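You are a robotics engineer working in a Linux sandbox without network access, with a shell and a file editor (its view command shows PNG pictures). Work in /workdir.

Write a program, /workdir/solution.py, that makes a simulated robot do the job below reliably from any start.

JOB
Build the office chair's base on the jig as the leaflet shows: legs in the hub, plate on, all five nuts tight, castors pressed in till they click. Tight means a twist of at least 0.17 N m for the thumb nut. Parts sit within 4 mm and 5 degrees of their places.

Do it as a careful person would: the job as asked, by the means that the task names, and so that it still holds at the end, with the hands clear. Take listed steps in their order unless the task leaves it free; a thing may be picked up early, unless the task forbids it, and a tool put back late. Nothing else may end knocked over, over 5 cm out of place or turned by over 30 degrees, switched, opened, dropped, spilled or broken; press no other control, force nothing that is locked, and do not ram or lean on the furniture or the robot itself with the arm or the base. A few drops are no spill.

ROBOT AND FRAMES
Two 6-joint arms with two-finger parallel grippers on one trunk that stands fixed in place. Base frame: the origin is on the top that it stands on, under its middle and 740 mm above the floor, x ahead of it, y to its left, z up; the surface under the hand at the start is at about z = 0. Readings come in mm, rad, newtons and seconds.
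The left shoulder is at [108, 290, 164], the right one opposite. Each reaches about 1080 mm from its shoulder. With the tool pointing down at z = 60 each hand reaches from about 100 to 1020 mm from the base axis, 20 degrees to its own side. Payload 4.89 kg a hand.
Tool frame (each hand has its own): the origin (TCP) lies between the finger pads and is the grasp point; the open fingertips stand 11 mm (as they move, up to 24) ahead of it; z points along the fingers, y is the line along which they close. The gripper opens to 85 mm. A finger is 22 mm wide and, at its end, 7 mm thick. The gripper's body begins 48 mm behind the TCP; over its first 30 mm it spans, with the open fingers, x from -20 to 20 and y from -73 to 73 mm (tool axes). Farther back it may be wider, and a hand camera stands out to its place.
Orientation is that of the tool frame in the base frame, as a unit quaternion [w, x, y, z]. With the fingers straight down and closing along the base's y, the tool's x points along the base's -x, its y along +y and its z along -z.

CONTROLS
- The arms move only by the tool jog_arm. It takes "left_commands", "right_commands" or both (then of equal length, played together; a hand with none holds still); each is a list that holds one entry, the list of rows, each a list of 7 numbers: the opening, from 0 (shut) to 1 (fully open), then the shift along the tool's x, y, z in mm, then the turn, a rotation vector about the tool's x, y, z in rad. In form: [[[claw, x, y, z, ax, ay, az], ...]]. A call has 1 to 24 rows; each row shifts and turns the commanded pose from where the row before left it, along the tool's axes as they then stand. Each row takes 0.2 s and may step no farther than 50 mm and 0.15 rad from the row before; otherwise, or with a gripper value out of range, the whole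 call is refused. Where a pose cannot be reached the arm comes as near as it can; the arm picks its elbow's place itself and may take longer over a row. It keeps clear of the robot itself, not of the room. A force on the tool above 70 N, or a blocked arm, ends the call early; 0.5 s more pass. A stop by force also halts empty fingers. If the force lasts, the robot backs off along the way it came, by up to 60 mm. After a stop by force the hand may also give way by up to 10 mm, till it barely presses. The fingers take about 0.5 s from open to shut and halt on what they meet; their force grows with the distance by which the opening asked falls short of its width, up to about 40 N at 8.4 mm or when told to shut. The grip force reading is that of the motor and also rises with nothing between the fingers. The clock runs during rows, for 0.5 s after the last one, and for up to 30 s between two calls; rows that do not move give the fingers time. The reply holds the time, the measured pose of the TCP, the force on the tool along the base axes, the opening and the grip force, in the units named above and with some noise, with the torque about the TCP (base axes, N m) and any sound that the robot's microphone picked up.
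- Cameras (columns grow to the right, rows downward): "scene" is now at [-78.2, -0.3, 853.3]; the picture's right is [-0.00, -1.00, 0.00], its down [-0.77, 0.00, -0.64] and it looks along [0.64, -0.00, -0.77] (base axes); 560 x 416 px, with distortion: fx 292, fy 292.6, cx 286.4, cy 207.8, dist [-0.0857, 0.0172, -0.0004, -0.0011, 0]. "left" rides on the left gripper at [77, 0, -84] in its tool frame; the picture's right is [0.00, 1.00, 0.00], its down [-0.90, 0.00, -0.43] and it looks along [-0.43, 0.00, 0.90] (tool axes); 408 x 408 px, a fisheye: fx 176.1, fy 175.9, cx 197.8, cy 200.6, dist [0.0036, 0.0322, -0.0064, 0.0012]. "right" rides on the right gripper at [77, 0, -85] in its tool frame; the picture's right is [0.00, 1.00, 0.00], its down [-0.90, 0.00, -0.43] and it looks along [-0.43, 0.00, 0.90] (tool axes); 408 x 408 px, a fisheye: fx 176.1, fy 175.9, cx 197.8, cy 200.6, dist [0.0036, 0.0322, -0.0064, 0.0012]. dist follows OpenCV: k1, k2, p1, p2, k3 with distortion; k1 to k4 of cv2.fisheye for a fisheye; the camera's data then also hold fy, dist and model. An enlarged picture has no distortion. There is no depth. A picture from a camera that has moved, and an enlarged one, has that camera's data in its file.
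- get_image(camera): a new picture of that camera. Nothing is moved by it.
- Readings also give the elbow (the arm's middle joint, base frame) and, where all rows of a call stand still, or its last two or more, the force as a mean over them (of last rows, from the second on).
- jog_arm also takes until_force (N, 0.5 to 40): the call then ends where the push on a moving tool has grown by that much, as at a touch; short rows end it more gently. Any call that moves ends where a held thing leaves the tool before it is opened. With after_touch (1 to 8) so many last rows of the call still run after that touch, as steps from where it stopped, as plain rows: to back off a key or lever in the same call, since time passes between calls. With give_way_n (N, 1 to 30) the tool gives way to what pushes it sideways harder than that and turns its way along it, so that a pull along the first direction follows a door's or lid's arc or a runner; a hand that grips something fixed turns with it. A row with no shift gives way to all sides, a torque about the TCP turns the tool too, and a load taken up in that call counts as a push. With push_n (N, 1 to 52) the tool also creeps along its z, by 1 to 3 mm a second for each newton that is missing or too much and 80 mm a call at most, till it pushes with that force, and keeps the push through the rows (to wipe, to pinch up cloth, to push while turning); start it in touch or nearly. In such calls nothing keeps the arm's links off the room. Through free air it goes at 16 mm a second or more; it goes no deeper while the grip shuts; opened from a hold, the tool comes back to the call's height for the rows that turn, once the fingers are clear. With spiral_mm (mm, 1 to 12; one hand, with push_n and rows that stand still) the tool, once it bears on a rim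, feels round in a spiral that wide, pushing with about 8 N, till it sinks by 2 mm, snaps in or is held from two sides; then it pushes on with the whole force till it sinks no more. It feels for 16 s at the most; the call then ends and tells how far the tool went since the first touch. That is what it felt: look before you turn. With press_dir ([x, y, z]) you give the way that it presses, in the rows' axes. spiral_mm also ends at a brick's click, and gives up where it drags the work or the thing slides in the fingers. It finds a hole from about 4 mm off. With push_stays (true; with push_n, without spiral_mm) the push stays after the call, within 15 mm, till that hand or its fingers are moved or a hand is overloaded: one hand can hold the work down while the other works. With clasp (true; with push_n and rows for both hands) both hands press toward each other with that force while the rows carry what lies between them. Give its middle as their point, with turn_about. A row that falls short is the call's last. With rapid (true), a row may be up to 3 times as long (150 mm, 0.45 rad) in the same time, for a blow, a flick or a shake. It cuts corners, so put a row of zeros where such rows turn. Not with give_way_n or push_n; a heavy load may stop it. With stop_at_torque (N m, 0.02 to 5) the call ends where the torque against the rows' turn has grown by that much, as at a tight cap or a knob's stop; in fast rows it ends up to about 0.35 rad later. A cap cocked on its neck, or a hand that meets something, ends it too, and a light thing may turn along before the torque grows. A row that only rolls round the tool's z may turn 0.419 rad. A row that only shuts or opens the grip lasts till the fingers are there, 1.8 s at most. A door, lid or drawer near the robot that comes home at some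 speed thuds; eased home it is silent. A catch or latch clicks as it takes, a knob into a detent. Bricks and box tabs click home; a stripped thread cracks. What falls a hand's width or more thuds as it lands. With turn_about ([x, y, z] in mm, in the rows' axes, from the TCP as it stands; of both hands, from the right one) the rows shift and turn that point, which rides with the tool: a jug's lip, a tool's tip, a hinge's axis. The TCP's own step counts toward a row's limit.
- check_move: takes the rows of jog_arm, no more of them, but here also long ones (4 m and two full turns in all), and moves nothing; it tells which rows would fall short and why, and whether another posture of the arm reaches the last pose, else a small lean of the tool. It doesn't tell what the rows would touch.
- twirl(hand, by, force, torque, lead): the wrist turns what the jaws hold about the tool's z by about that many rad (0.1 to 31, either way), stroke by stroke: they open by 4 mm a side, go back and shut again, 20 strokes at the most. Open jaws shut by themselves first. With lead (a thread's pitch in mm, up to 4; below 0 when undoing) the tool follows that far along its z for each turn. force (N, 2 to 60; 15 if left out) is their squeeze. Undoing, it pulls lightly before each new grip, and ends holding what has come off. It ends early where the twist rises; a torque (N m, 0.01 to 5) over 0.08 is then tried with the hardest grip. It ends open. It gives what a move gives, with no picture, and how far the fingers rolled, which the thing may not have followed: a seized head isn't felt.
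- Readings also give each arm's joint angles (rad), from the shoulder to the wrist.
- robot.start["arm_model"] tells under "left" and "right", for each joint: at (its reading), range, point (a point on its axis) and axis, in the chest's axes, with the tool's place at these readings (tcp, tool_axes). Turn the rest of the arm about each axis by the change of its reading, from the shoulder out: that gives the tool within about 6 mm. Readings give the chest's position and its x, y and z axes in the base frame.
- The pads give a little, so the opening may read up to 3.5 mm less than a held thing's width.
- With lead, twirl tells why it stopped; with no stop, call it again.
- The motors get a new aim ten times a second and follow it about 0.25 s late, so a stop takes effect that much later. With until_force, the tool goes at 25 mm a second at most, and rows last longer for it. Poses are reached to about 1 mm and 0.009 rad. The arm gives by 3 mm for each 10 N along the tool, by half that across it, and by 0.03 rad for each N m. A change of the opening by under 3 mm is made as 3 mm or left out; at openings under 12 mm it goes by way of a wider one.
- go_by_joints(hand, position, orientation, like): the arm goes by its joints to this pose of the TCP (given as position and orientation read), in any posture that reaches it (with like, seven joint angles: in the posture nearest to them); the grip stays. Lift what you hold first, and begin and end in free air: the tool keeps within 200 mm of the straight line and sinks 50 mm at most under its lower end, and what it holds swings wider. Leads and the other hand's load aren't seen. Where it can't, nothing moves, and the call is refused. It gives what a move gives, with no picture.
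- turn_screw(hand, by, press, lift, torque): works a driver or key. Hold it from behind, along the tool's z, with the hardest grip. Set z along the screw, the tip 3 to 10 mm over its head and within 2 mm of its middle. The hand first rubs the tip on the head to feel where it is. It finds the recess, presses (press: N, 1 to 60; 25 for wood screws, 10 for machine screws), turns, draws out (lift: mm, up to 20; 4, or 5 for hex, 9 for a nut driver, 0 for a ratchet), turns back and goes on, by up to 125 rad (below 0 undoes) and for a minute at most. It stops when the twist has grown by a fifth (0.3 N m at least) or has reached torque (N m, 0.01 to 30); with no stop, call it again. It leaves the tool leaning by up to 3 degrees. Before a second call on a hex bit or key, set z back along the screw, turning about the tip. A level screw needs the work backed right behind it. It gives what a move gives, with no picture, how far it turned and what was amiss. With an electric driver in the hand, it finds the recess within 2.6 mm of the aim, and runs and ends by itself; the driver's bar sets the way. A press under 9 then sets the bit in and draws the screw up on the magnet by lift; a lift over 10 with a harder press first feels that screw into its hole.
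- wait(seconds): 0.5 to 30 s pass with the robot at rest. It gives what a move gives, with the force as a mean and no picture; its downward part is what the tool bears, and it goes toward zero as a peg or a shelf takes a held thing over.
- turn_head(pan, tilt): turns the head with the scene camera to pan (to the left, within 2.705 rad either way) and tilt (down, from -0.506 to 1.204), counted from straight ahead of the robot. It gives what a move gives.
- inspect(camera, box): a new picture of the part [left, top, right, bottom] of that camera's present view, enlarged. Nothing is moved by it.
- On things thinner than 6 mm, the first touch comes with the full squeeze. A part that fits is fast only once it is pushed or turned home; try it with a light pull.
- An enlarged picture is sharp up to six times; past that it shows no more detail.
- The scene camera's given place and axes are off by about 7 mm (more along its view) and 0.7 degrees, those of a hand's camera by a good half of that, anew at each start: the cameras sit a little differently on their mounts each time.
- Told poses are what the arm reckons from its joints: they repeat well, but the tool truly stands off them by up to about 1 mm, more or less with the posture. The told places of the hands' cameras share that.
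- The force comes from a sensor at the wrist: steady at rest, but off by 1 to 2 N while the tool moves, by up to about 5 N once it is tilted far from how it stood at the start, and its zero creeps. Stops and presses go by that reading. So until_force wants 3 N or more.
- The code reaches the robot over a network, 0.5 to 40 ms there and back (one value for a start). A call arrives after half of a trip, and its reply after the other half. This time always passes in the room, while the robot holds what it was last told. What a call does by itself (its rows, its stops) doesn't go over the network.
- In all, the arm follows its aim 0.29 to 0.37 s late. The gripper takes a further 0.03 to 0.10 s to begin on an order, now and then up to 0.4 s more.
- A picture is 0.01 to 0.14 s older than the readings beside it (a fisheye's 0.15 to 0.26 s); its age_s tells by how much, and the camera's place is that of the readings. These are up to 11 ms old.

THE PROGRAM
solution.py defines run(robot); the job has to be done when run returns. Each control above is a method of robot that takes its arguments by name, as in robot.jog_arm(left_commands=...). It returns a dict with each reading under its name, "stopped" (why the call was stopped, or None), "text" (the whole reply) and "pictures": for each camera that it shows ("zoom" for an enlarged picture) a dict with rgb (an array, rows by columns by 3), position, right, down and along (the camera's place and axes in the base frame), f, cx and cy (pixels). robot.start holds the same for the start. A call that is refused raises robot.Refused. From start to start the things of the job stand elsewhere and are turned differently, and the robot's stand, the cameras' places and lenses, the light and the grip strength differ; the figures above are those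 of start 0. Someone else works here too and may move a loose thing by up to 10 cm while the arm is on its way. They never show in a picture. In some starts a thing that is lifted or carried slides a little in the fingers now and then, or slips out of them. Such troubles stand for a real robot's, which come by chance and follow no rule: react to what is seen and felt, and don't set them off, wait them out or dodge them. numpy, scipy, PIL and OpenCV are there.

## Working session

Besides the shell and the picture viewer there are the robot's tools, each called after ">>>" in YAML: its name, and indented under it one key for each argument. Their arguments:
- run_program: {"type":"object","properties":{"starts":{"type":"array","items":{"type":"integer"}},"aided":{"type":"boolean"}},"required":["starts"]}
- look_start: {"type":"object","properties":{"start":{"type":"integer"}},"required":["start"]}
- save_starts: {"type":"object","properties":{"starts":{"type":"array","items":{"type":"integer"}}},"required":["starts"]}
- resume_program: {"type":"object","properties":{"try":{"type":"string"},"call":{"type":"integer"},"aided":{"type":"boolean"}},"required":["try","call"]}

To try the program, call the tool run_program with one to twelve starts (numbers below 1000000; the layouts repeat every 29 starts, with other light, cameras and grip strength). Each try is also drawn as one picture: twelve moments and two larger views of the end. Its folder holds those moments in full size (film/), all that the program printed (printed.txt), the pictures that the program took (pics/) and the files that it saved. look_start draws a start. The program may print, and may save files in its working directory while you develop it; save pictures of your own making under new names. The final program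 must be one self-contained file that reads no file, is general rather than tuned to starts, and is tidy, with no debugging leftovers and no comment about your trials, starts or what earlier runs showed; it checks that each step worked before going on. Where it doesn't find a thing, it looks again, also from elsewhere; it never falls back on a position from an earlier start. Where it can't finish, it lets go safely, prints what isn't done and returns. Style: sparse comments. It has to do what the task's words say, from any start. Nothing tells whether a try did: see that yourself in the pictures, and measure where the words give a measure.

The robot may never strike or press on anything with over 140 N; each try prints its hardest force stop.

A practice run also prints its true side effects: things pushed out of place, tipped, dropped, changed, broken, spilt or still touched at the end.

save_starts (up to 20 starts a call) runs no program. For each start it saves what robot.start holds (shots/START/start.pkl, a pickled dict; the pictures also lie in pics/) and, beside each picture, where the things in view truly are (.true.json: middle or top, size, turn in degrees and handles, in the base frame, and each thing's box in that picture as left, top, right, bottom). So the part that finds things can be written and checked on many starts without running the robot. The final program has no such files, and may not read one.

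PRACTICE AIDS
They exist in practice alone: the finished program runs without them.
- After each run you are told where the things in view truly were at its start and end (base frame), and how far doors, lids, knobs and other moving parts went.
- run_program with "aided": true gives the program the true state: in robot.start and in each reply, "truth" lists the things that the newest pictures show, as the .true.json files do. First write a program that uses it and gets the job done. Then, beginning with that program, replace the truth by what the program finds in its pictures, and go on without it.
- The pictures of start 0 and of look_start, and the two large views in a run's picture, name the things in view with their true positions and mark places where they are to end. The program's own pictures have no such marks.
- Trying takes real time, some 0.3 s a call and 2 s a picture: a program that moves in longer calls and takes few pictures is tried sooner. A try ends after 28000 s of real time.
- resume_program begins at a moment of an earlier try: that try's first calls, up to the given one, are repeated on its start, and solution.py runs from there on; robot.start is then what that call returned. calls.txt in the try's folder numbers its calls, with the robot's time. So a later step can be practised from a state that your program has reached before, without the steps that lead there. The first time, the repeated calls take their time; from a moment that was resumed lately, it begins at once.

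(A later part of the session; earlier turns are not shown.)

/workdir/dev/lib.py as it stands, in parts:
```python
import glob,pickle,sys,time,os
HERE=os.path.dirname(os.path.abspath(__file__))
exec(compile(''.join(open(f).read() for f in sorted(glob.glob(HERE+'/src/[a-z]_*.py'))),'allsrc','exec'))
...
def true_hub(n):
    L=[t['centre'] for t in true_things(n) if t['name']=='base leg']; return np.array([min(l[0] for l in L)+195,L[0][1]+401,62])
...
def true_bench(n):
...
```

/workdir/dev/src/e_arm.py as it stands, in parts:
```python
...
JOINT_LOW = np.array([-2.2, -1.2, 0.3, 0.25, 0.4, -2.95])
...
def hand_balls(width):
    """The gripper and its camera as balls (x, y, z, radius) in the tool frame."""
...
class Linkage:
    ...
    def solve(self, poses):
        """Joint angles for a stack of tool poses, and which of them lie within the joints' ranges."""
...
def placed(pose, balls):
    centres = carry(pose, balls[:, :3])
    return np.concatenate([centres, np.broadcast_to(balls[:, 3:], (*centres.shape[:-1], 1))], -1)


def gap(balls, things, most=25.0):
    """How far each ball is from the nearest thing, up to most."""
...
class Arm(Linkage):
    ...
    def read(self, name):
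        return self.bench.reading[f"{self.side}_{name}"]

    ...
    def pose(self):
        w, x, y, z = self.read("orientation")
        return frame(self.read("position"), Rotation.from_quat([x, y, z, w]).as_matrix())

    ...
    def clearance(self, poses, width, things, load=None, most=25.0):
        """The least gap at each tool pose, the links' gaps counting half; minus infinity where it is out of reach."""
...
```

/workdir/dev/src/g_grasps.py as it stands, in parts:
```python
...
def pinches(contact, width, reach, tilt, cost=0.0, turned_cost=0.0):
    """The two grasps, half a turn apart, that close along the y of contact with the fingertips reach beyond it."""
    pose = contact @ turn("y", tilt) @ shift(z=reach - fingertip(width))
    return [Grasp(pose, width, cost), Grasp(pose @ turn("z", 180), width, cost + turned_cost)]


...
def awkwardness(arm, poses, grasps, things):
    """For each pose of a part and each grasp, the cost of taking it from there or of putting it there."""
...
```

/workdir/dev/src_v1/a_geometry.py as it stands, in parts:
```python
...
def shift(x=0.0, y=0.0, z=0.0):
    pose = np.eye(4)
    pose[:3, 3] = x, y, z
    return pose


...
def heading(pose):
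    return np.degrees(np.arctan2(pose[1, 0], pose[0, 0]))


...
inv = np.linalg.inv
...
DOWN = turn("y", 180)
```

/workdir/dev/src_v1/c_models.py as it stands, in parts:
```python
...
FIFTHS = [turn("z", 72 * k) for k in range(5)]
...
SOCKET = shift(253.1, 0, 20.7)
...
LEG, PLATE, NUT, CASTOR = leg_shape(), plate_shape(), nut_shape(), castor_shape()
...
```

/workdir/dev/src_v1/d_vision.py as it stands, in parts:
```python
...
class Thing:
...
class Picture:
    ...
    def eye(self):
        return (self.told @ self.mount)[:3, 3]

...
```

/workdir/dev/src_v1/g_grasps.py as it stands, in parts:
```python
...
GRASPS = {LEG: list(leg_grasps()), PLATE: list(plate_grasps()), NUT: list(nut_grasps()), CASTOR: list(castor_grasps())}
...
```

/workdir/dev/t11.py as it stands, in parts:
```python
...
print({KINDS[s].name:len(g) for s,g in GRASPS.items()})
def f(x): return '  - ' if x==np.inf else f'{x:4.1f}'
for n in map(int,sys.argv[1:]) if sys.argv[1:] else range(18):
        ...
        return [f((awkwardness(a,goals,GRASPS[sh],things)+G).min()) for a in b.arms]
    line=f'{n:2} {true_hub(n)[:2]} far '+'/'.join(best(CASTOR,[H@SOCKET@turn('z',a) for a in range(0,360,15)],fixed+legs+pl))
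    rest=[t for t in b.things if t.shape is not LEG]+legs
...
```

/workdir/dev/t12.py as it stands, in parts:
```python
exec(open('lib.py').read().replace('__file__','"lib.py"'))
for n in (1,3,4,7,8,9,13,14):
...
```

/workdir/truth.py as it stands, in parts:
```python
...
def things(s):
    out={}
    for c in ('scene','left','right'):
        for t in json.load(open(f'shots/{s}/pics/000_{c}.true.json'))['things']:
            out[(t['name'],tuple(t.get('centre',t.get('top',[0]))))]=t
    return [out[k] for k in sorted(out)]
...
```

```bash
cd /workdir/dev; cat ../runs/018*/printed.txt | cut -c1-520 | head -30; cat ../runs/019*/printed.txt | cut -c1-420 | head -20; cat ../runs/015*/printed.txt | cut -c1-330 | head -40
```

```text
  #130 t=237.5 jog_arm {'until_force': 3} p=[477.3, -66.7, 139.8] F=[-0.2, 0.6, 1.6] T=[0.03, -0.19, 0.12] w=57.1 g=39.7 ["stopped in row 5 (left hand): the force on the tool changed by as much as was asked; the commanded pose now lies on the row's line, as far along as the tool got"]
0 0 at [ 0.1 -0.2 -2.7] [-0.2, 0.6, 1.6] [([472.0, -71.0, 123.0], -54.0, 0)]
  #131 t=242.8 jog_arm {'push_n': 12, 'spiral_mm': 4, 'press_dir': [0.7039942275731325, 0.0045072100369870916, 0.7101913915286439]} p=[478.4, -65.2, 119.9] F=[-0.9, 1.3, 1.7] T=[-0.02, -0.19, 0.16] w=57.1 g=39.5 ['the left tool went since the first touch: [1.0, 1.3, -19.8]', 'stopped in row 3 (left hand): it sank and bears again, or is held from two sides; the commanded pose is now the measured one']
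   after spiral [  1.2   1.3 -22.6] [-0.9, 1.3, 1.7] [([473.0, -69.0, 103.0], -54.0, 1)]
  in hand 132 [-1.94 -0.29  0.6  -1.03 -0.41  0.65] 0.8669813275337219
  #135 t=247.6 jog_arm {'until_force': 3} p=[478.8, -66.4, 139.8] F=[-0.5, 0.7, 1.8] T=[0.08, -0.2, 0.13] w=57.1 g=40.5 ["stopped in row 5 (left hand): the force on the tool changed by as much as was asked; the commanded pose now lies on the row's line, as far along as the tool got"]
2 0 at [ 1.6  0.1 -2.7] [-0.5, 0.7, 1.8] [([473.0, -71.0, 123.0], -54.0, 0)]
  #136 t=251.3 jog_arm {'push_n': 12, 'spiral_mm': 4, 'press_dir': [0.7039942275731325, 0.0045072100369870916, 0.7101913915286439]} p=[479.0, -66.4, 119.7] F=[-0.4, 1.3, 2.0] T=[-0.05, -0.19, 0.15] w=57.1 g=39.6 ['the left tool went since the first touch: [0.1, 0.1, -19.9]', 'stopped in row 3 (left hand): it sank and bears again, or is held from two sides; the commanded pose is now the measured one']
   after spiral [  1.8   0.1 -22.8] [-0.4, 1.3, 2.0] [([473.0, -70.0, 103.0], -54.0, 1)]
  in hand 137 [-2.02 -0.34  0.57 -1.09 -0.45  0.64] 0.8760622143745422
  #140 t=256.2 jog_arm {'until_force': 3} p=[477.2, -69.3, 139.8] F=[-0.1, 0.8, 1.1] T=[-0.02, -0.12, 0.16] w=57.1 g=39.8 ["stopped in row 4 (left hand): the force on the tool changed by as much as was asked; the commanded pose now lies on the row's line, as far along as the tool got"]
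0 -3 at [ 0.  -2.8 -2.7] [-0.1, 0.8, 1.1] [([472.0, -73.0, 123.0], -54.0, 0)]
  #141 t=264.1 jog_arm {'push_n': 12, 'spiral_mm': 4, 'press_dir': [0.7039942275731325, 0.0045072100369870916, 0.7101913915286439]} p=[479.1, -66.3, 119.8] F=[-0.9, 1.4, 2.6] T=[-0.01, -0.23, 0.17] w=57.1 g=39.3 ['the left tool went since the first touch: [1.9, 3.1, -19.9]', 'stopped in row 3 (left hand): it sank and bears again, or is held from two sides; the commanded pose is now the measured one']
   after spiral [  1.9   0.2 -22.7] [-0.9, 1.4, 2.6] [([474.0, -70.0, 103.0], -54.0, 1)]
  in hand 142 [-1.74 -0.16  0.25 -0.53 -0.24  0.2 ] 0.8863541483879089
  #145 t=268.9 jog_arm {'until_force': 3} p=[475.8, -65.7, 139.8] F=[-0.2, 1.3, 1.1] T=[-0.07, -0.11, 0.17] w=57.1 g=40.2 ["stopped in row 5 (left hand): the force on the tool changed by as much as was asked; the commanded pose now lies on the row's line, as far along as the tool got"]
-1 1 at [-1.4  0.8 -2.7] [-0.2, 1.3, 1.1] [([470.0, -70.0, 123.0], -54.0, 0)]
  #146 t=274.3 jog_arm {'push_n': 12, 'spiral_mm': 4, 'press_dir': [0.7039942275731325, 0.0045072100369870916, 0.7101913915286439]} p=[478.6, -66.2, 119.9] F=[-0.8, 1.1, 2.0] T=[0.0, -0.2, 0.15] w=57.1 g=40.0 ['the left tool went since the first touch: [2.6, -0.5, -19.7]', 'stopped in row 3 (left hand): it sank and bears again, or is held from two sides; the commanded pose is now the measured one']
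   after spiral [  1.4   0.3 -22.6] [-0.8, 1.1, 2.0] [([473.0, -70.0, 103.0], -54.0, 0)]
  in hand 147 [-1.56 -0.31  1.15 -1.19  2.47  1.42] 0.8240321278572083
[([473.0, -70.0, 103.0], -54.0, 0)]
67.14314270019531
  #129 t=266.0 jog_arm {'push_n': 16, 'press_dir': [0.7073755492860905, 0.018220757792442033, 0.7066030259329994]} p=[480.1, -66.2, 119.5] F=[-2.5, 1.1, 14.9] T=[0.14, -0.09, 0.18] w=57.1 g=39.8 []
   at [ 0.8  0.  -0.3] [([474.0, -70.0, 103.0], -54.0, 1)]
  #130 t=267.8 jog_arm {'push_n': 20, 'press_dir': [0.7073755492860905, 0.018220757792442033, 0.7066030259329994]} p=[480.1, -66.2, 118.9] F=[-2.3, 1.9, 20.1] T=[0.12, 0.14, 0.2] w=57.1 g=39.9 []
   at [ 0.8  0.  -0.9] [([474.0, -70.0, 102.0], -54.0, 1)]
  #131 t=269.7 jog_arm {'push_n': 24, 'press_dir': [0.7073755492860905, 0.018220757792442033, 0.7066030259329994]} p=[479.8, -66.7, 118.4] F=[-5.6, 2.4, 24.1] T=[0.15, 0.08, 0.14] w=57.1 g=39.5 ['heard: snap']
   at [ 0.5 -0.5 -1.4] [([474.0, -71.0, 102.0], -54.0, 1)]
{'stopped': None, 'time': 269.7, 'left_position': [479.8, -66.7, 118.4], 'left_orientation': [0.108, 0.877, 0.289, -0.369], 'left_ft_force': [-5.6, 2.4, 24.1], 'left_ft_torque': [0.15, 0.08, 0.14], 'left_gripper_width': 57.1, 'left_grasp_force': 39.5, 'left_joint angles': [0.408, 0.585, 0.0, 1.471, 1.566, 0.925, -2.264], 'left_elbow': [271.9, 320.0, 518.1], 'right_position': [406.4, -302.3, 388.4], 'right_orientation
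  #132 t=271.2 jog_arm {'push_n': 2, 'press_dir': [0.7073755492860905, 0.018220757792442033, 0.7066030259329994]} p=[479.7, -66.5, 118.5] F=[-1.0, 2.0, 0.9] T=[-0.08, -0.06, 0.2] w=57.1 g=39.6 []
  in hand 133 [-1.58 -0.52  0.93 -1.17  1.88  1.57] 0.8530813455581665
  #134 t=272.3 jog_arm {} p=[479.7, -66.5, 118.5] F=[-0.3, 1.2, 0.5] T=[-0.05, -0.15, 0.15] w=69.9 g=0.1 []
  #135 t=273.6 jog_arm {} p=[513.7, -42.0, 160.9] F=[-0.5, 0.6, 0.0] T=[-0.02, -0.15, 0.12] w=69.9 g=0.0 []
[{'name': 'base leg', 'centre': [790.0, -306.0, 17.0], 'size': [232.0, 48.0, 62.0], 'yaw': 90.0, 'tilt': 10, 'foot_top_z': [-33.0, 67.0]}, {'name': 'base leg', 'centre': [710.0, -306.0, 17.0], 'size': [232.0, 48.0, 62.0], 'yaw': 90.0, 'tilt': 10, 'foot_top_z': [-33.0, 67.0]}, {'name': 'base leg', 'centre': [630.0, -306.0, 17.0], 'size': [232.0, 48.0, 62.0], 'yaw': 90.0, 'tilt': 10, 'foot_top_z': [-33.0, 67.0]}, {'nam
  recognise thumb nut pic [143, 145] at [500.44 524.93  11.4 ] -> [500.08 525.2   11.56] [499.54 525.48   1.08] ypr [-79.21   2.03  -2.62] 0.61 16 0.7s
True
plan 1.788667885014844 left [-0.   -0.   31.77] ypr [-112.5    0.  -180. ] goal [646.89 149.34  64.  ] ypr [-176.96    0.      0.  ]
  #146 t=258.3 jog_arm {} p=[504.9, 523.1, 92.7] F=[0.8, -0.1, -0.2] T=[0.02, 0.1, 0.02] w=35.3 g=0.1 []
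  last look 147 [-0.42  0.6   0.22  0.    0.   -0.  ] 0.7271277904510498
  #148 t=259.4 jog_arm {} p=[503.3, 524.3, 68.2] F=[0.2, 0.0, 0.4] T=[0.01, -0.02, 0.03] w=35.3 g=0.1 []
  #149 t=261.7 jog_arm {'until_force': 8} p=[502.2, 525.2, 33.2] F=[0.6, -0.2, 0.3] T=[0.04, 0.08, 0.01] w=35.3 g=0.1 []
  #150 t=262.8 jog_arm {} p=[502.2, 525.2, 33.2] F=[0.2, -0.2, 0.4] T=[0.02, 0.03, 0.01] w=24.4 g=39.5 []
  gripped 24.4 23 [-0.5   0.18 -0.22 -0.   -0.    0.  ]
  #151 t=264.5 jog_arm {} p=[502.1, 525.4, 98.1] F=[0.4, -0.2, -0.3] T=[0.01, 0.04, -0.01] w=24.4 g=39.8 []
  in hand 152 [ 1.41 -0.22 -0.    0.02 -3.21  0.84] 0.8151037096977234
[([466.0, 577.0, 11.0], -141.0, 0), ([502.0, 526.0, 75.0], -102.0, 0)]
  #153 t=269.8 jog_arm {} p=[647.3, 149.6, 121.4] F=[-0.2, -0.2, 0.2] T=[0.03, -0.05, -0.01] w=24.4 g=40.0 []
  in hand 154 [ 1.59 -0.45 -0.41  0.15 -5.79 -0.68] 0.7967129945755005
[([647.0, 149.0, 99.0], 160.0, 3)] expected [647.33 149.62 100.13]
plate 155 [-0.3   0.11  0.02] ypr [ 0.04 -0.    0.  ] 0.39463314414024353
    settle [  0.38   0.3  -12.63  -0.07   0.09   0.08]
  #156 t=271.1 jog_arm {} p=[646.5, 149.5, 108.6] F=[0.0, 0.0, 0.6] T=[-0.01, -0.04, 0.03] w=24.4 g=39.7 []
    settle [ 0.02 -0.43  0.17 -0.07  0.09  0.08]
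  #157 t=272.4 jog_arm {} p=[647.3, 148.9, 108.6] F=[-0.2, 0.0, 0.3] T=[0.0, -0.04, 0.03] w=24.4 g=39.7 []
    settle [-0.28  0.53  0.17 -0.07  0.09  0.08]
  #158 t=273.7 jog_arm {} p=[646.2, 150.0, 108.6] F=[0.6, -0.5, 0.4] T=[0.08, 0.06, 0.02] w=24.4 g=39.7 []
    settle [ 0.39 -0.87  0.17 -0.07  0.09  0.08]
  #159 t=275.0 jog_arm {} p=[647.5, 149.0, 109.1] F=[0.2, -0.1, 0.3] T=[0.02, 0.03, 0.01] w=24.4 g=39.5 []
CHECKPOINT over call 159 t 275.0
  #161 t=276.7 jog_arm {'until_force': 4} p=[647.1, 148.9, 105.1] F=[0.4, -0.8, 0.1] T=[0.05, 0.04, 0.03] w=24.4 g=40.2 []
   depth [-0.2   0.36  9.33 -0.16  0.04 -0.08]
  #162 t=277.8 jog_arm {'until_force': 4} p=[647.3, 149.1, 103.9] F=[0.3, 0.1, 0.6] T=[-0.03, 0.02, 0.02] w=24.4 g=39.7 ["stopped in row 3 (left hand): the force on the tool changed by as much as was asked; the commanded pose now lies on the row's line, as far along as the tool got"]
   depth [-0.41  0.17  8.13 -0.16  0.04 -0.08]
[([647.0, 149.0, 81.0], 160.0, 0)]
CHECKPOINT in call 163 t 277.8
  #164 t=337.4 twirl {'hand': 'left', 'by': 20, 'lead': 1.0, 'torque': 0.25} p=[647.1, 149.0, 100.5] F=[0.2, -0.2, 0.1] T=[0.02, -0.01, 0.01] w=35.9 g=0.0 ['fingers rolled: 16.581', 'strokes: 6']
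.29, 0.16]
left_ft_torque: [0.02, -0.01, 0.01]
left_gripper_width: 35.9
left_grasp_force: 0.0
left_joint angles: [0.22, 0.475, 0.0, 1.63, 2.107, 1.56, -2.555]
left_elbow: [247.9, 371.0, 541.9]
right_position: [406.4, -302.4, 387.7]
right_orientation: [-0.001, 0.023, 1.0, -0.002]
```

```bash
cd /workdir; ls pics | head -50; ls runs/004_start0/pics | head -40; ls runs/004_start0 runs/005_start0 | head -60; cat NOTES* 2>/dev/null | head
```

```text
m.png
m1.png
m2.png
000_left.json
000_left.png
000_right.json
000_right.png
000_scene.json
000_scene.png
001_zoom.json
001_zoom.png
006_left.json
006_left.png
007_zoom.json
007_zoom.png
011_left.json
011_left.png
012_zoom.json
012_zoom.png
014_right.json
014_right.png
015_zoom.json
015_zoom.png
017_left.json
017_left.png
020_left.json
020_left.png
021_zoom.json
021_zoom.png
runs/004_start0:
calls.txt
film
film.png
hub.pkl
hub.png
hub_z.pkl
hub_z.png
leaf.pkl
leaf.png
leaf_z.pkl
leaf_z.png
legs.pkl
legs.png
legs_z.pkl
legs_z.png
parts.pkl
parts.png
pics
plate.pkl
plate.png
plate_z.pkl
plate_z.png
printed.txt
sc_hub.pkl
sc_hub.png
solution.py

runs/005_start0:
calls.txt
cast_side.pkl
cast_side.png
cast_side2.pkl
cast_side2.png
cast_top.pkl
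cast_top.png
film
film.png
hubside_z.pkl
hubside_z.png
hubtop.pkl
hubtop.png
hubtop_z.pkl
hubtop_z.png
leaf.pkl
leaf.png
leaf_0.pkl
leaf_0.png
leaf_1.pkl
leaf_1.png
leaf_2.pkl
leaf_2.png
leaf_3.pkl
leaf_3.png
leg_end.pkl
leg_end.png
leg_side.pkl
leg_side.png
leg_top.pkl
leg_top.png
```

View /workdir/runs/005_start0/leaf.png

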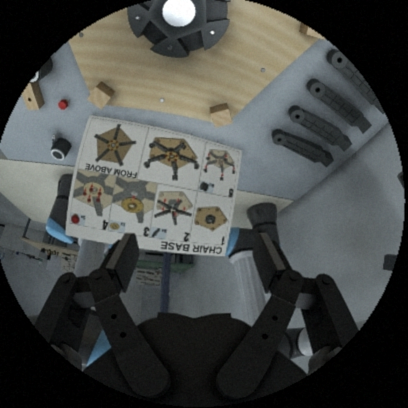

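```bash
cd /workdir; python3 -c "
import cv2,numpy as np
ims=[cv2.imread(f'runs/005_start0/leaf_{k}.png') for k in range(4)]
print([i.shape for i in ims])
ims=[cv2.resize(i[::-1,::-1],(520,520),interpolation=cv2.INTER_CUBIC) for i in ims]
cv2.imwrite('pics/m.png',np.vstack([np.hstack(ims[:2]),np.hstack(ims[2:])]))"
```

```text
[(408, 408, 3), (408, 408, 3), (408, 408, 3), (408, 408, 3)]
```

View /workdir/pics/m.png

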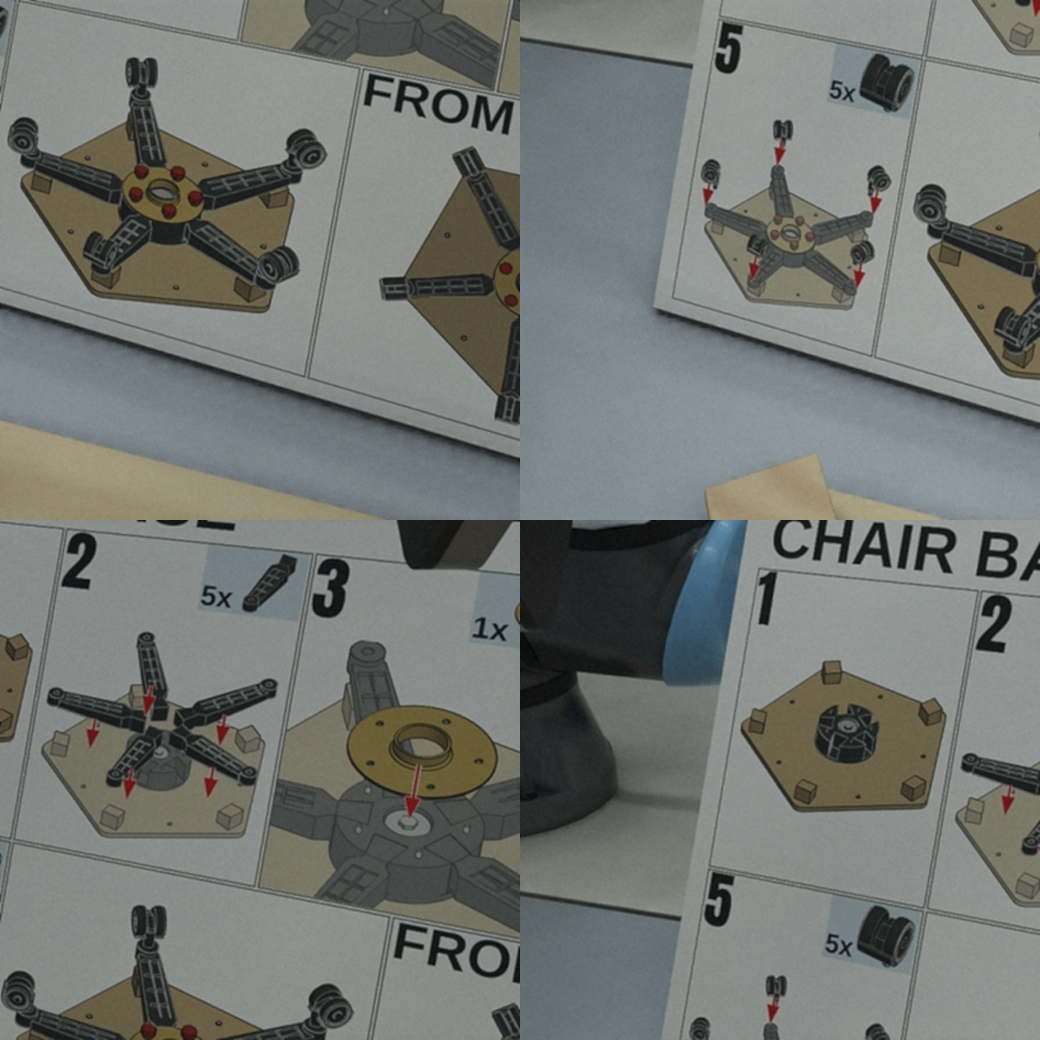

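```bash
cd /workdir/dev; cat > t13.py <<'E'
exec(open('lib.py').read().replace('__file__','"lib.py"'))
def f(x): return '  - ' if x==np.inf else f'{x:4.1f}'
G=GRASPS[CASTOR]
fam={'flat':[g for g in G if g.width==48],'d+':[g for g in G if g.width>48 and g.pose[1,2]>0.15],'d-':[g for g in G if g.width>48 and g.pose[1,2]<-0.15]}
for n in range(18):
    b=true_bench(n); H=b.hub.pose; things=b.things[:5]+[Thing(LEG,H@k) for k in FIFTHS]+[Thing(PLATE,H)]
    line=f'{n:2} {true_hub(n)[:2]}'
    for k in (0,1,2,3,4):
        line+=' |'
        for name,gs in fam.items():
            line+=' '+'/'.join(f((awkwardness(a,[H@FIFTHS[k]@SOCKET],gs,things)+[g.cost for g in gs]).min()).strip() for a in b.arms)
    print(line)
E
python3 t13.py
```

```text
 0 [665.  95.] | 2.9/- -/- -/- | 0.0/- 1.1/- 1.1/- | 0.0/0.0 1.1/1.1 1.1/1.1 | 0.0/0.0 1.1/1.1 1.1/1.1 | 0.1/0.0 1.6/1.1 -/1.1
 1 [615. -55.] | 0.6/- -/- 2.3/- | 0.0/0.2 1.1/- 1.1/1.6 | 0.0/0.0 1.1/1.1 1.1/1.1 | 0.0/0.0 1.1/1.1 1.1/1.1 | 0.6/0.0 -/1.1 -/4.1
 2 [615.  45.] | 0.6/2.2 -/- 3.3/- | 0.0/0.6 1.1/- 1.1/- | 0.0/0.0 1.1/1.1 1.1/1.1 | 0.0/0.0 1.1/1.1 1.1/1.1 | 0.1/0.0 1.1/1.1 -/1.1
 3 [665.  45.] | -/3.9 -/- -/- | 0.0/1.3 3.7/- 1.1/- | 0.0/0.0 1.1/1.1 1.1/1.1 | 0.0/0.0 1.1/1.1 1.1/1.1 | -/0.0 5.4/1.1 -/1.1
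 4 [715.  -5.] | -/- -/- -/- | 0.0/1.6 1.1/- 1.1/- | 0.0/0.0 1.1/1.1 1.1/1.1 | 0.0/0.0 1.1/1.1 1.1/1.1 | -/0.0 -/1.1 -/1.1
 5 [665. -55.] | -/- -/- -/- | 0.0/0.6 1.1/- 1.1/2.2 | 0.0/0.0 1.1/1.1 1.1/1.1 | 0.0/0.0 1.1/1.1 1.1/1.1 | -/0.0 -/1.1 -/1.1
 6 [765.  -5.] | -/- -/- -/- | 0.0/- -/- 1.1/- | 0.0/0.0 1.1/1.1 1.1/1.1 | 0.0/0.0 1.1/1.1 1.1/1.1 | -/0.0 -/1.1 -/-
 7 [765.  -5.] | -/- -/- -/- | 0.0/- -/- 1.1/- | 0.0/0.0 1.1/1.1 1.1/1.1 | 0.0/0.0 1.1/1.1 1.1/1.1 | -/0.0 -/1.1 -/-
 8 [665. -55.] | -/- -/- -/- | 0.0/0.6 1.1/- 1.1/2.3 | 0.0/0.0 1.1/1.1 1.1/1.1 | 0.0/0.0 1.1/1.1 1.1/1.1 | -/0.0 -/1.1 -/1.5
 9 [715.  45.] | -/- -/- -/- | 0.0/- 1.1/- 1.1/- | 0.0/0.0 1.1/1.1 1.1/1.1 | 0.0/0.0 1.1/1.1 1.1/1.1 | 0.6/0.0 -/1.1 -/1.1
10 [665.  45.] | 2.0/0.6 -/- -/- | 0.0/1.3 1.1/- 1.1/- | 0.0/0.0 1.1/1.1 1.1/1.1 | 0.0/0.0 1.1/1.1 1.1/1.1 | 0.6/0.0 1.8/1.1 -/1.1
11 [665.  45.] | -/- -/- -/- | 0.0/- 1.1/- 1.1/- | 0.0/0.0 1.1/1.1 1.1/1.1 | 0.0/0.0 1.1/1.1 1.1/1.1 | 0.6/0.0 2.3/1.1 -/1.1
12 [ 715. -105.] | -/1.3 -/- -/- | 0.0/0.1 1.1/- 1.1/1.6 | 0.0/0.0 1.1/1.1 1.1/1.1 | 0.0/0.0 1.1/1.1 -/1.1 | -/0.0 -/1.1 -/1.1
13 [ 615. -105.] | 0.6/- -/- 2.3/- | 0.0/0.1 1.1/- 1.1/1.1 | 0.0/0.0 1.1/1.1 1.1/1.1 | 0.0/0.0 1.1/1.1 1.1/1.1 | 2.8/0.0 -/1.1 -/-
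14 [665.  45.] | -/- -/- -/- | 0.0/- 1.1/- 1.1/- | 0.0/0.0 1.1/1.1 1.1/1.1 | 0.0/0.0 1.1/1.1 1.1/1.1 | 0.6/0.0 2.3/1.1 -/1.1
15 [615.  -5.] | 0.9/8.8 -/- 1.8/- | 0.0/0.6 1.1/- 1.1/2.4 | 0.0/0.0 1.1/1.1 1.1/1.1 | 0.0/0.0 1.1/1.1 1.1/1.1 | 0.6/0.0 4.2/1.1 -/1.1
16 [665.  -5.] | -/- -/21.0 15.0/- | 0.0/2.1 1.1/- 1.1/- | 0.0/0.0 1.1/1.1 1.1/1.1 | 0.0/0.0 1.1/1.1 1.1/1.1 | 1.9/0.0 -/1.1 -/1.1
17 [715.  45.] | -/- -/- -/- | 0.0/- 1.1/- 1.1/- | 0.0/0.0 1.1/1.1 1.1/1.1 | 0.0/0.0 1.1/1.1 1.1/1.1 | 3.4/0.0 -/1.1 -/1.1
```

```bash
cd /workdir/dev; cat > t14.py <<'E'
exec(open('lib.py').read().replace('__file__','"lib.py"'))
def f(x): return '-' if x==np.inf else f'{x:.1f}'
G=GRASPS[CASTOR]
fam={'flat':[g for g in G if g.width==48],'d':[g for g in G if g.width>48]}
for n in range(18):
    b=true_bench(n); H=b.hub.pose; things=b.things[:5]+[Thing(LEG,H@k) for k in FIFTHS]+[Thing(PLATE,H)]
    L=b.leaflet.pose.copy()
    line=f'{n:2} {true_hub(n)[:2]} {(inv(H)@L)[:2,3].round()} {heading(L):.0f}'
    for dy in (900,-90,-60,-40,-20,0,20,40,60,90):
        b.leaflet.pose=shift(0,dy)@L
        line+=f' |{dy}:'
        for name,gs in fam.items():
            line+=' '+'/'.join(f((awkwardness(a,[H@SOCKET],gs,things)+[g.cost for g in gs]).min()).strip() for a in b.arms)
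    print(line)
E
python3 t14.py
```

```text
 0 [665.  95.] [-277.  -37.] -4 |900: 0.1/1.3 2.3/- |-90: 0.6/- 2.3/- |-60: 2.0/- 3.2/- |-40: 2.4/- -/- |-20: 2.6/- -/- |0: 2.9/- -/- |20: 3.1/- -/- |40: 3.5/3.0 -/- |60: 3.8/1.3 -/- |90: 5.7/1.3 -/-
 1 [615. -55.] [-267.  -94.] 0 |900: 0.6/0.1 2.3/1.1 |-90: 0.6/- 2.3/- |-60: 0.6/- 2.3/- |-40: 0.6/- 2.3/- |-20: 0.6/- 2.3/- |0: 0.6/- 2.3/- |20: 0.6/- 2.3/- |40: 0.6/- 2.3/- |60: 0.6/- 2.3/- |90: 1.3/- 2.3/-
 2 [615.  45.] [-225.  -45.] -0 |900: 0.1/0.6 1.6/2.3 |-90: 0.1/2.1 1.6/- |-60: 0.1/2.1 1.6/- |-40: 0.1/2.1 1.6/- |-20: 0.6/2.1 1.6/- |0: 0.6/2.2 3.3/- |20: 0.6/1.9 -/4.0 |40: 0.6/1.4 -/2.3 |60: 0.6/0.6 -/2.3 |90: 0.6/0.6 -/2.3
 3 [665.  45.] [-277.   26.] 16 |900: 0.6/0.6 3.2/- |-90: 0.6/- 3.2/- |-60: 3.1/- 3.2/- |-40: -/- 3.3/- |-20: -/11.2 -/- |0: -/3.9 -/- |20: -/2.4 -/- |40: -/1.3 -/- |60: -/0.6 -/- |90: -/0.6 -/-
 4 [715.  -5.] [-266.    4.] 3 |900: 1.3/1.3 -/- |-90: 1.3/- -/- |-60: -/- -/- |-40: -/- -/- |-20: -/- -/- |0: -/- -/- |20: -/- -/- |40: -/- -/- |60: -/- -/- |90: -/1.6 -/-
 5 [665. -55.] [-277.   -2.] -0 |900: 0.6/0.1 -/2.3 |-90: 0.6/- -/- |-60: 0.6/- -/- |-40: 1.3/- -/- |-20: 7.5/- -/- |0: -/- -/- |20: -/- -/- |40: -/- -/17.9 |60: -/- -/2.9 |90: -/0.7 -/2.3
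 6 [765.  -5.] [-259.  -27.] -2 |900: -/- -/- |-90: -/- -/- |-60: -/- -/- |-40: -/- -/- |-20: -/- -/- |0: -/- -/- |20: -/- -/- |40: -/- -/- |60: -/- -/- |90: -/- -/-
 7 [765.  -5.] [-249.   -3.] -3 |900: -/- -/- |-90: -/- -/- |-60: -/- -/- |-40: -/- -/- |-20: -/- -/- |0: -/- -/- |20: -/- -/- |40: -/- -/- |60: -/- -/- |90: -/- -/-
 8 [665. -55.] [-280.   -7.] -1 |900: 0.6/0.1 -/2.3 |-90: 0.6/- -/- |-60: 0.6/- -/- |-40: 0.6/- -/- |-20: 3.2/- -/- |0: -/- -/- |20: -/- -/- |40: -/- -/- |60: -/- -/3.3 |90: -/1.3 -/2.3
 9 [715.  45.] [-234.  -24.] 7 |900: 0.6/1.3 -/- |-90: 0.6/- -/- |-60: 1.3/- -/- |-40: 5.5/- -/- |-20: -/- -/- |0: -/- -/- |20: -/- -/- |40: -/- -/- |60: -/- -/- |90: -/- -/-
10 [665.  45.] [-252.   71.] -1 |900: 0.6/0.6 3.2/- |-90: 1.7/- -/- |-60: 1.8/- -/- |-40: 1.8/1.7 -/- |-20: 1.9/0.6 -/- |0: 2.0/0.6 -/- |20: 2.0/0.6 -/- |40: 2.1/0.6 -/- |60: 2.2/0.6 -/- |90: 2.3/0.6 -/-
11 [665.  45.] [-271.   -1.] -1 |900: 0.6/0.6 3.2/- |-90: 0.6/- 3.2/- |-60: 4.1/- 3.2/- |-40: -/- 4.5/- |-20: -/- -/- |0: -/- -/- |20: -/16.4 -/- |40: -/1.3 -/- |60: -/0.6 -/- |90: -/0.6 -/-
12 [ 715. -105.] [-224.  -45.] -0 |900: -/0.6 -/- |-90: -/1.3 -/- |-60: -/1.3 -/- |-40: -/1.3 -/- |-20: -/1.3 -/- |0: -/1.3 -/- |20: -/1.3 -/- |40: -/1.3 -/- |60: -/1.3 -/- |90: -/1.3 -/-
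13 [ 615. -105.] [-247.  -19.] -6 |900: 0.6/0.1 2.3/1.1 |-90: 0.6/3.5 2.3/- |-60: 0.6/8.5 2.3/- |-40: 0.6/- 2.3/- |-20: 0.6/- 2.3/- |0: 0.6/- 2.3/- |20: 1.8/- 2.3/- |40: 13.3/- 2.3/- |60: -/- 2.8/- |90: -/- -/4.9
14 [665.  45.] [-268.  -21.] -0 |900: 0.6/0.6 3.2/- |-90: 0.6/- 3.2/- |-60: 0.8/- 3.2/- |-40: 3.6/- 3.2/- |-20: -/- 4.0/- |0: -/- -/- |20: -/- -/- |40: -/- -/- |60: -/1.4 -/- |90: -/0.6 -/-
15 [615.  -5.] [-250.  -29.] 0 |900: 0.1/0.1 1.6/1.6 |-90: 0.1/8.7 1.6/- |-60: 0.1/8.7 1.6/- |-40: 0.1/8.7 1.6/- |-20: 0.6/8.7 1.6/- |0: 0.9/8.8 1.8/- |20: 3.7/8.8 3.2/- |40: 9.9/3.4 -/3.7 |60: 11.5/1.0 -/2.3 |90: 11.5/0.1 -/1.6
16 [665.  -5.] [-279.    1.] -1 |900: 0.6/0.6 3.2/3.2 |-90: 0.6/- 3.2/- |-60: 1.0/- 3.2/- |-40: 6.6/- 3.2/- |-20: -/- 3.2/- |0: -/- 15.0/21.0 |20: -/- -/3.2 |40: -/9.2 -/3.2 |60: -/0.7 -/3.2 |90: -/0.6 -/3.2
17 [715.  45.] [-282.  -37.] 6 |900: 0.6/1.3 -/- |-90: 0.6/- -/- |-60: 0.9/- -/- |-40: 2.7/- -/- |-20: -/- -/- |0: -/- -/- |20: -/- -/- |40: -/- -/- |60: -/- -/- |90: -/- -/-
```

```bash
cd /workdir/dev; cat > t15.py <<'E'
exec(open('lib.py').read().replace('__file__','"lib.py"'))
JOINT_LOW[2]=0.1
for n in (6,4):
    b=true_bench(n); H=b.hub.pose; things=[t for t in b.things[:5] if t is not b.leaflet]+[Thing(LEG,H@k) for k in FIFTHS]+[Thing(PLATE,H)]
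    for arm in b.arms[:1]:
      for tilt in range(-100,-25,5):
        for g in pinches(shift(12,0,35)@DOWN,48,14,tilt)+pinches(shift(12,0,35)@DOWN,48,14,-tilt):
            T=H@SOCKET@g.pose
            if T[0,2]<0: continue
            M=np.array([shift(z=up)@T@shift(z=-back) for back,up in ((0,0),(BACK,0),(0,BACK))])
            q,ok=arm.solve(M)
            print(n,tilt,'cam up' if T[2,0]>0 else 'cam down',q[0],ok,arm.clearance(M,60,things).round(), gap(placed(g.pose,hand_balls(60)),[Thing(CASTOR,np.eye(4))]).min().round(1))
E
python3 t15.py | grep "cam up"; python3 - <<'E'
exec(open('/workdir/dev/lib.py').read().replace('__file__','"/workdir/dev/lib.py"'))
print(sorted((tuple(true_hub(n)[:2])) for n in range(18)))
E
```

```text
6 -100 cam up [0.37 1.79 0.   3.55 1.94 3.07] [False False False] [-inf -inf -inf] 6.0
6 -95 cam up [0.37 1.77 0.   3.43 1.94 3.11] [False False False] [-inf -inf -inf] 6.0
6 -90 cam up [ 0.37  1.75  0.    3.32  1.94 -3.14] [False False False] [-inf -inf -inf] 6.0
6 -85 cam up [ 0.37  1.72  0.    3.2   1.94 -3.11] [False False False] [-inf -inf -inf] 6.0
6 -80 cam up [ 0.37  1.66  0.07  3.12  1.94 -3.07] [False False False] [-inf -inf -inf] 6.0
6 -75 cam up [ 0.37  1.53  0.28  3.1   1.93 -3.04] [False False False] [-inf -inf -inf] 6.0
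6 -70 cam up [ 0.37  1.47  0.36  3.02  1.91 -3.01] [False False False] [-inf -inf -inf] 6.0
6 -65 cam up [ 0.36  1.42  0.39  2.92  1.9  -2.98] [False False False] [-inf -inf -inf] 6.0
6 -60 cam up [ 0.36  1.4   0.38  2.79  1.88 -2.96] [False False False] [-inf -inf -inf] 6.0
6 -55 cam up [ 0.35  1.39  0.34  2.65  1.86 -2.93] [ True  True  True] [25. 25. 25.] 6.0
6 -50 cam up [ 0.35  1.41  0.24  2.49  1.84 -2.91] [ True  True  True] [25. 25. 25.] 6.0
6 -45 cam up [ 0.34  1.5   0.    2.25  1.81 -2.89] [False  True False] [-inf  25. -inf] 6.0
6 -40 cam up [ 0.34  1.47  0.    2.14  1.78 -2.88] [False  True False] [-inf  25. -inf] 6.0
6 -35 cam up [ 0.33  1.45  0.    2.03  1.76 -2.87] [False False False] [-inf -inf -inf] 6.0
6 -30 cam up [ 0.32  1.43  0.    1.93  1.73 -2.86] [False False False] [-inf -inf -inf] 6.0
4 -100 cam up [0.39 1.8  0.   3.56 1.96 3.07] [False False False] [-inf -inf -inf] 6.0
4 -95 cam up [0.39 1.65 0.26 3.58 1.96 3.11] [False False False] [-inf -inf -inf] 6.0
4 -90 cam up [ 0.4   1.54  0.46  3.56  1.97 -3.14] [False False False] [-inf -inf -inf] 6.0
4 -85 cam up [ 0.39  1.45  0.58  3.51  1.96 -3.11] [False False False] [-inf -inf -inf] 6.0
4 -80 cam up [ 0.39  1.39  0.66  3.43  1.96 -3.07] [False False False] [-inf -inf -inf] 6.0
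4 -75 cam up [ 0.39  1.33  0.71  3.33  1.95 -3.04] [False False False] [-inf -inf -inf] 6.0
4 -70 cam up [ 0.39  1.28  0.75  3.23  1.93 -3.  ] [False False False] [-inf -inf -inf] 6.0
4 -65 cam up [ 0.38  1.24  0.77  3.11  1.92 -2.97] [False False False] [-inf -inf -inf] 6.0
4 -60 cam up [ 0.38  1.21  0.76  2.99  1.9  -2.94] [False False False] [-inf -inf -inf] 6.0
4 -55 cam up [ 0.37  1.19  0.74  2.86  1.87 -2.92] [ True False  True] [ 25. -inf  25.] 6.0
4 -50 cam up [ 0.37  1.18  0.7   2.72  1.85 -2.9 ] [ True  True  True] [25. 25. 25.] 6.0
4 -45 cam up [ 0.36  1.18  0.64  2.58  1.82 -2.88] [ True  True  True] [25. 25. 25.] 6.0
4 -40 cam up [ 0.36  1.2   0.56  2.42  1.8  -2.86] [ True  True  True] [25. 25. 25.] 6.0
4 -35 cam up [ 0.35  1.24  0.43  2.25  1.77 -2.85] [ True  True  True] [25. 25. 25.] 6.0
4 -30 cam up [ 0.34  1.32  0.2   2.02  1.74 -2.84] [ True  True False] [ 25.  25. -inf] 6.0
[(np.float64(615.0), np.float64(-105.0)), (np.float64(615.0), np.float64(-55.0)), (np.float64(615.0), np.float64(-5.0)), (np.float64(615.0), np.float64(45.0)), (np.float64(665.0), np.float64(-55.0)), (np.float64(665.0), np.float64(-55.0)), (np.float64(665.0), np.float64(-5.0)), (np.float64(665.0), np.float64(45.0)), (np.float64(665.0), np.float64(45.0)), (np.float64(665.0), np.float64(45.0)), (np.float64(665.0), np.float64(45.0)), (np.float64(665.0), np.float64(95.0)), (np.float64(715.0), np.float64(-105.0)), (np.float64(715.0), np.float64(-5.0)), (np.float64(715.0), np.float64(45.0)), (np.float64(715.0), np.float64(45.0)), (np.float64(765.0), np.float64(-5.0)), (np.float64(765.0), np.float64(-5.0))]
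```

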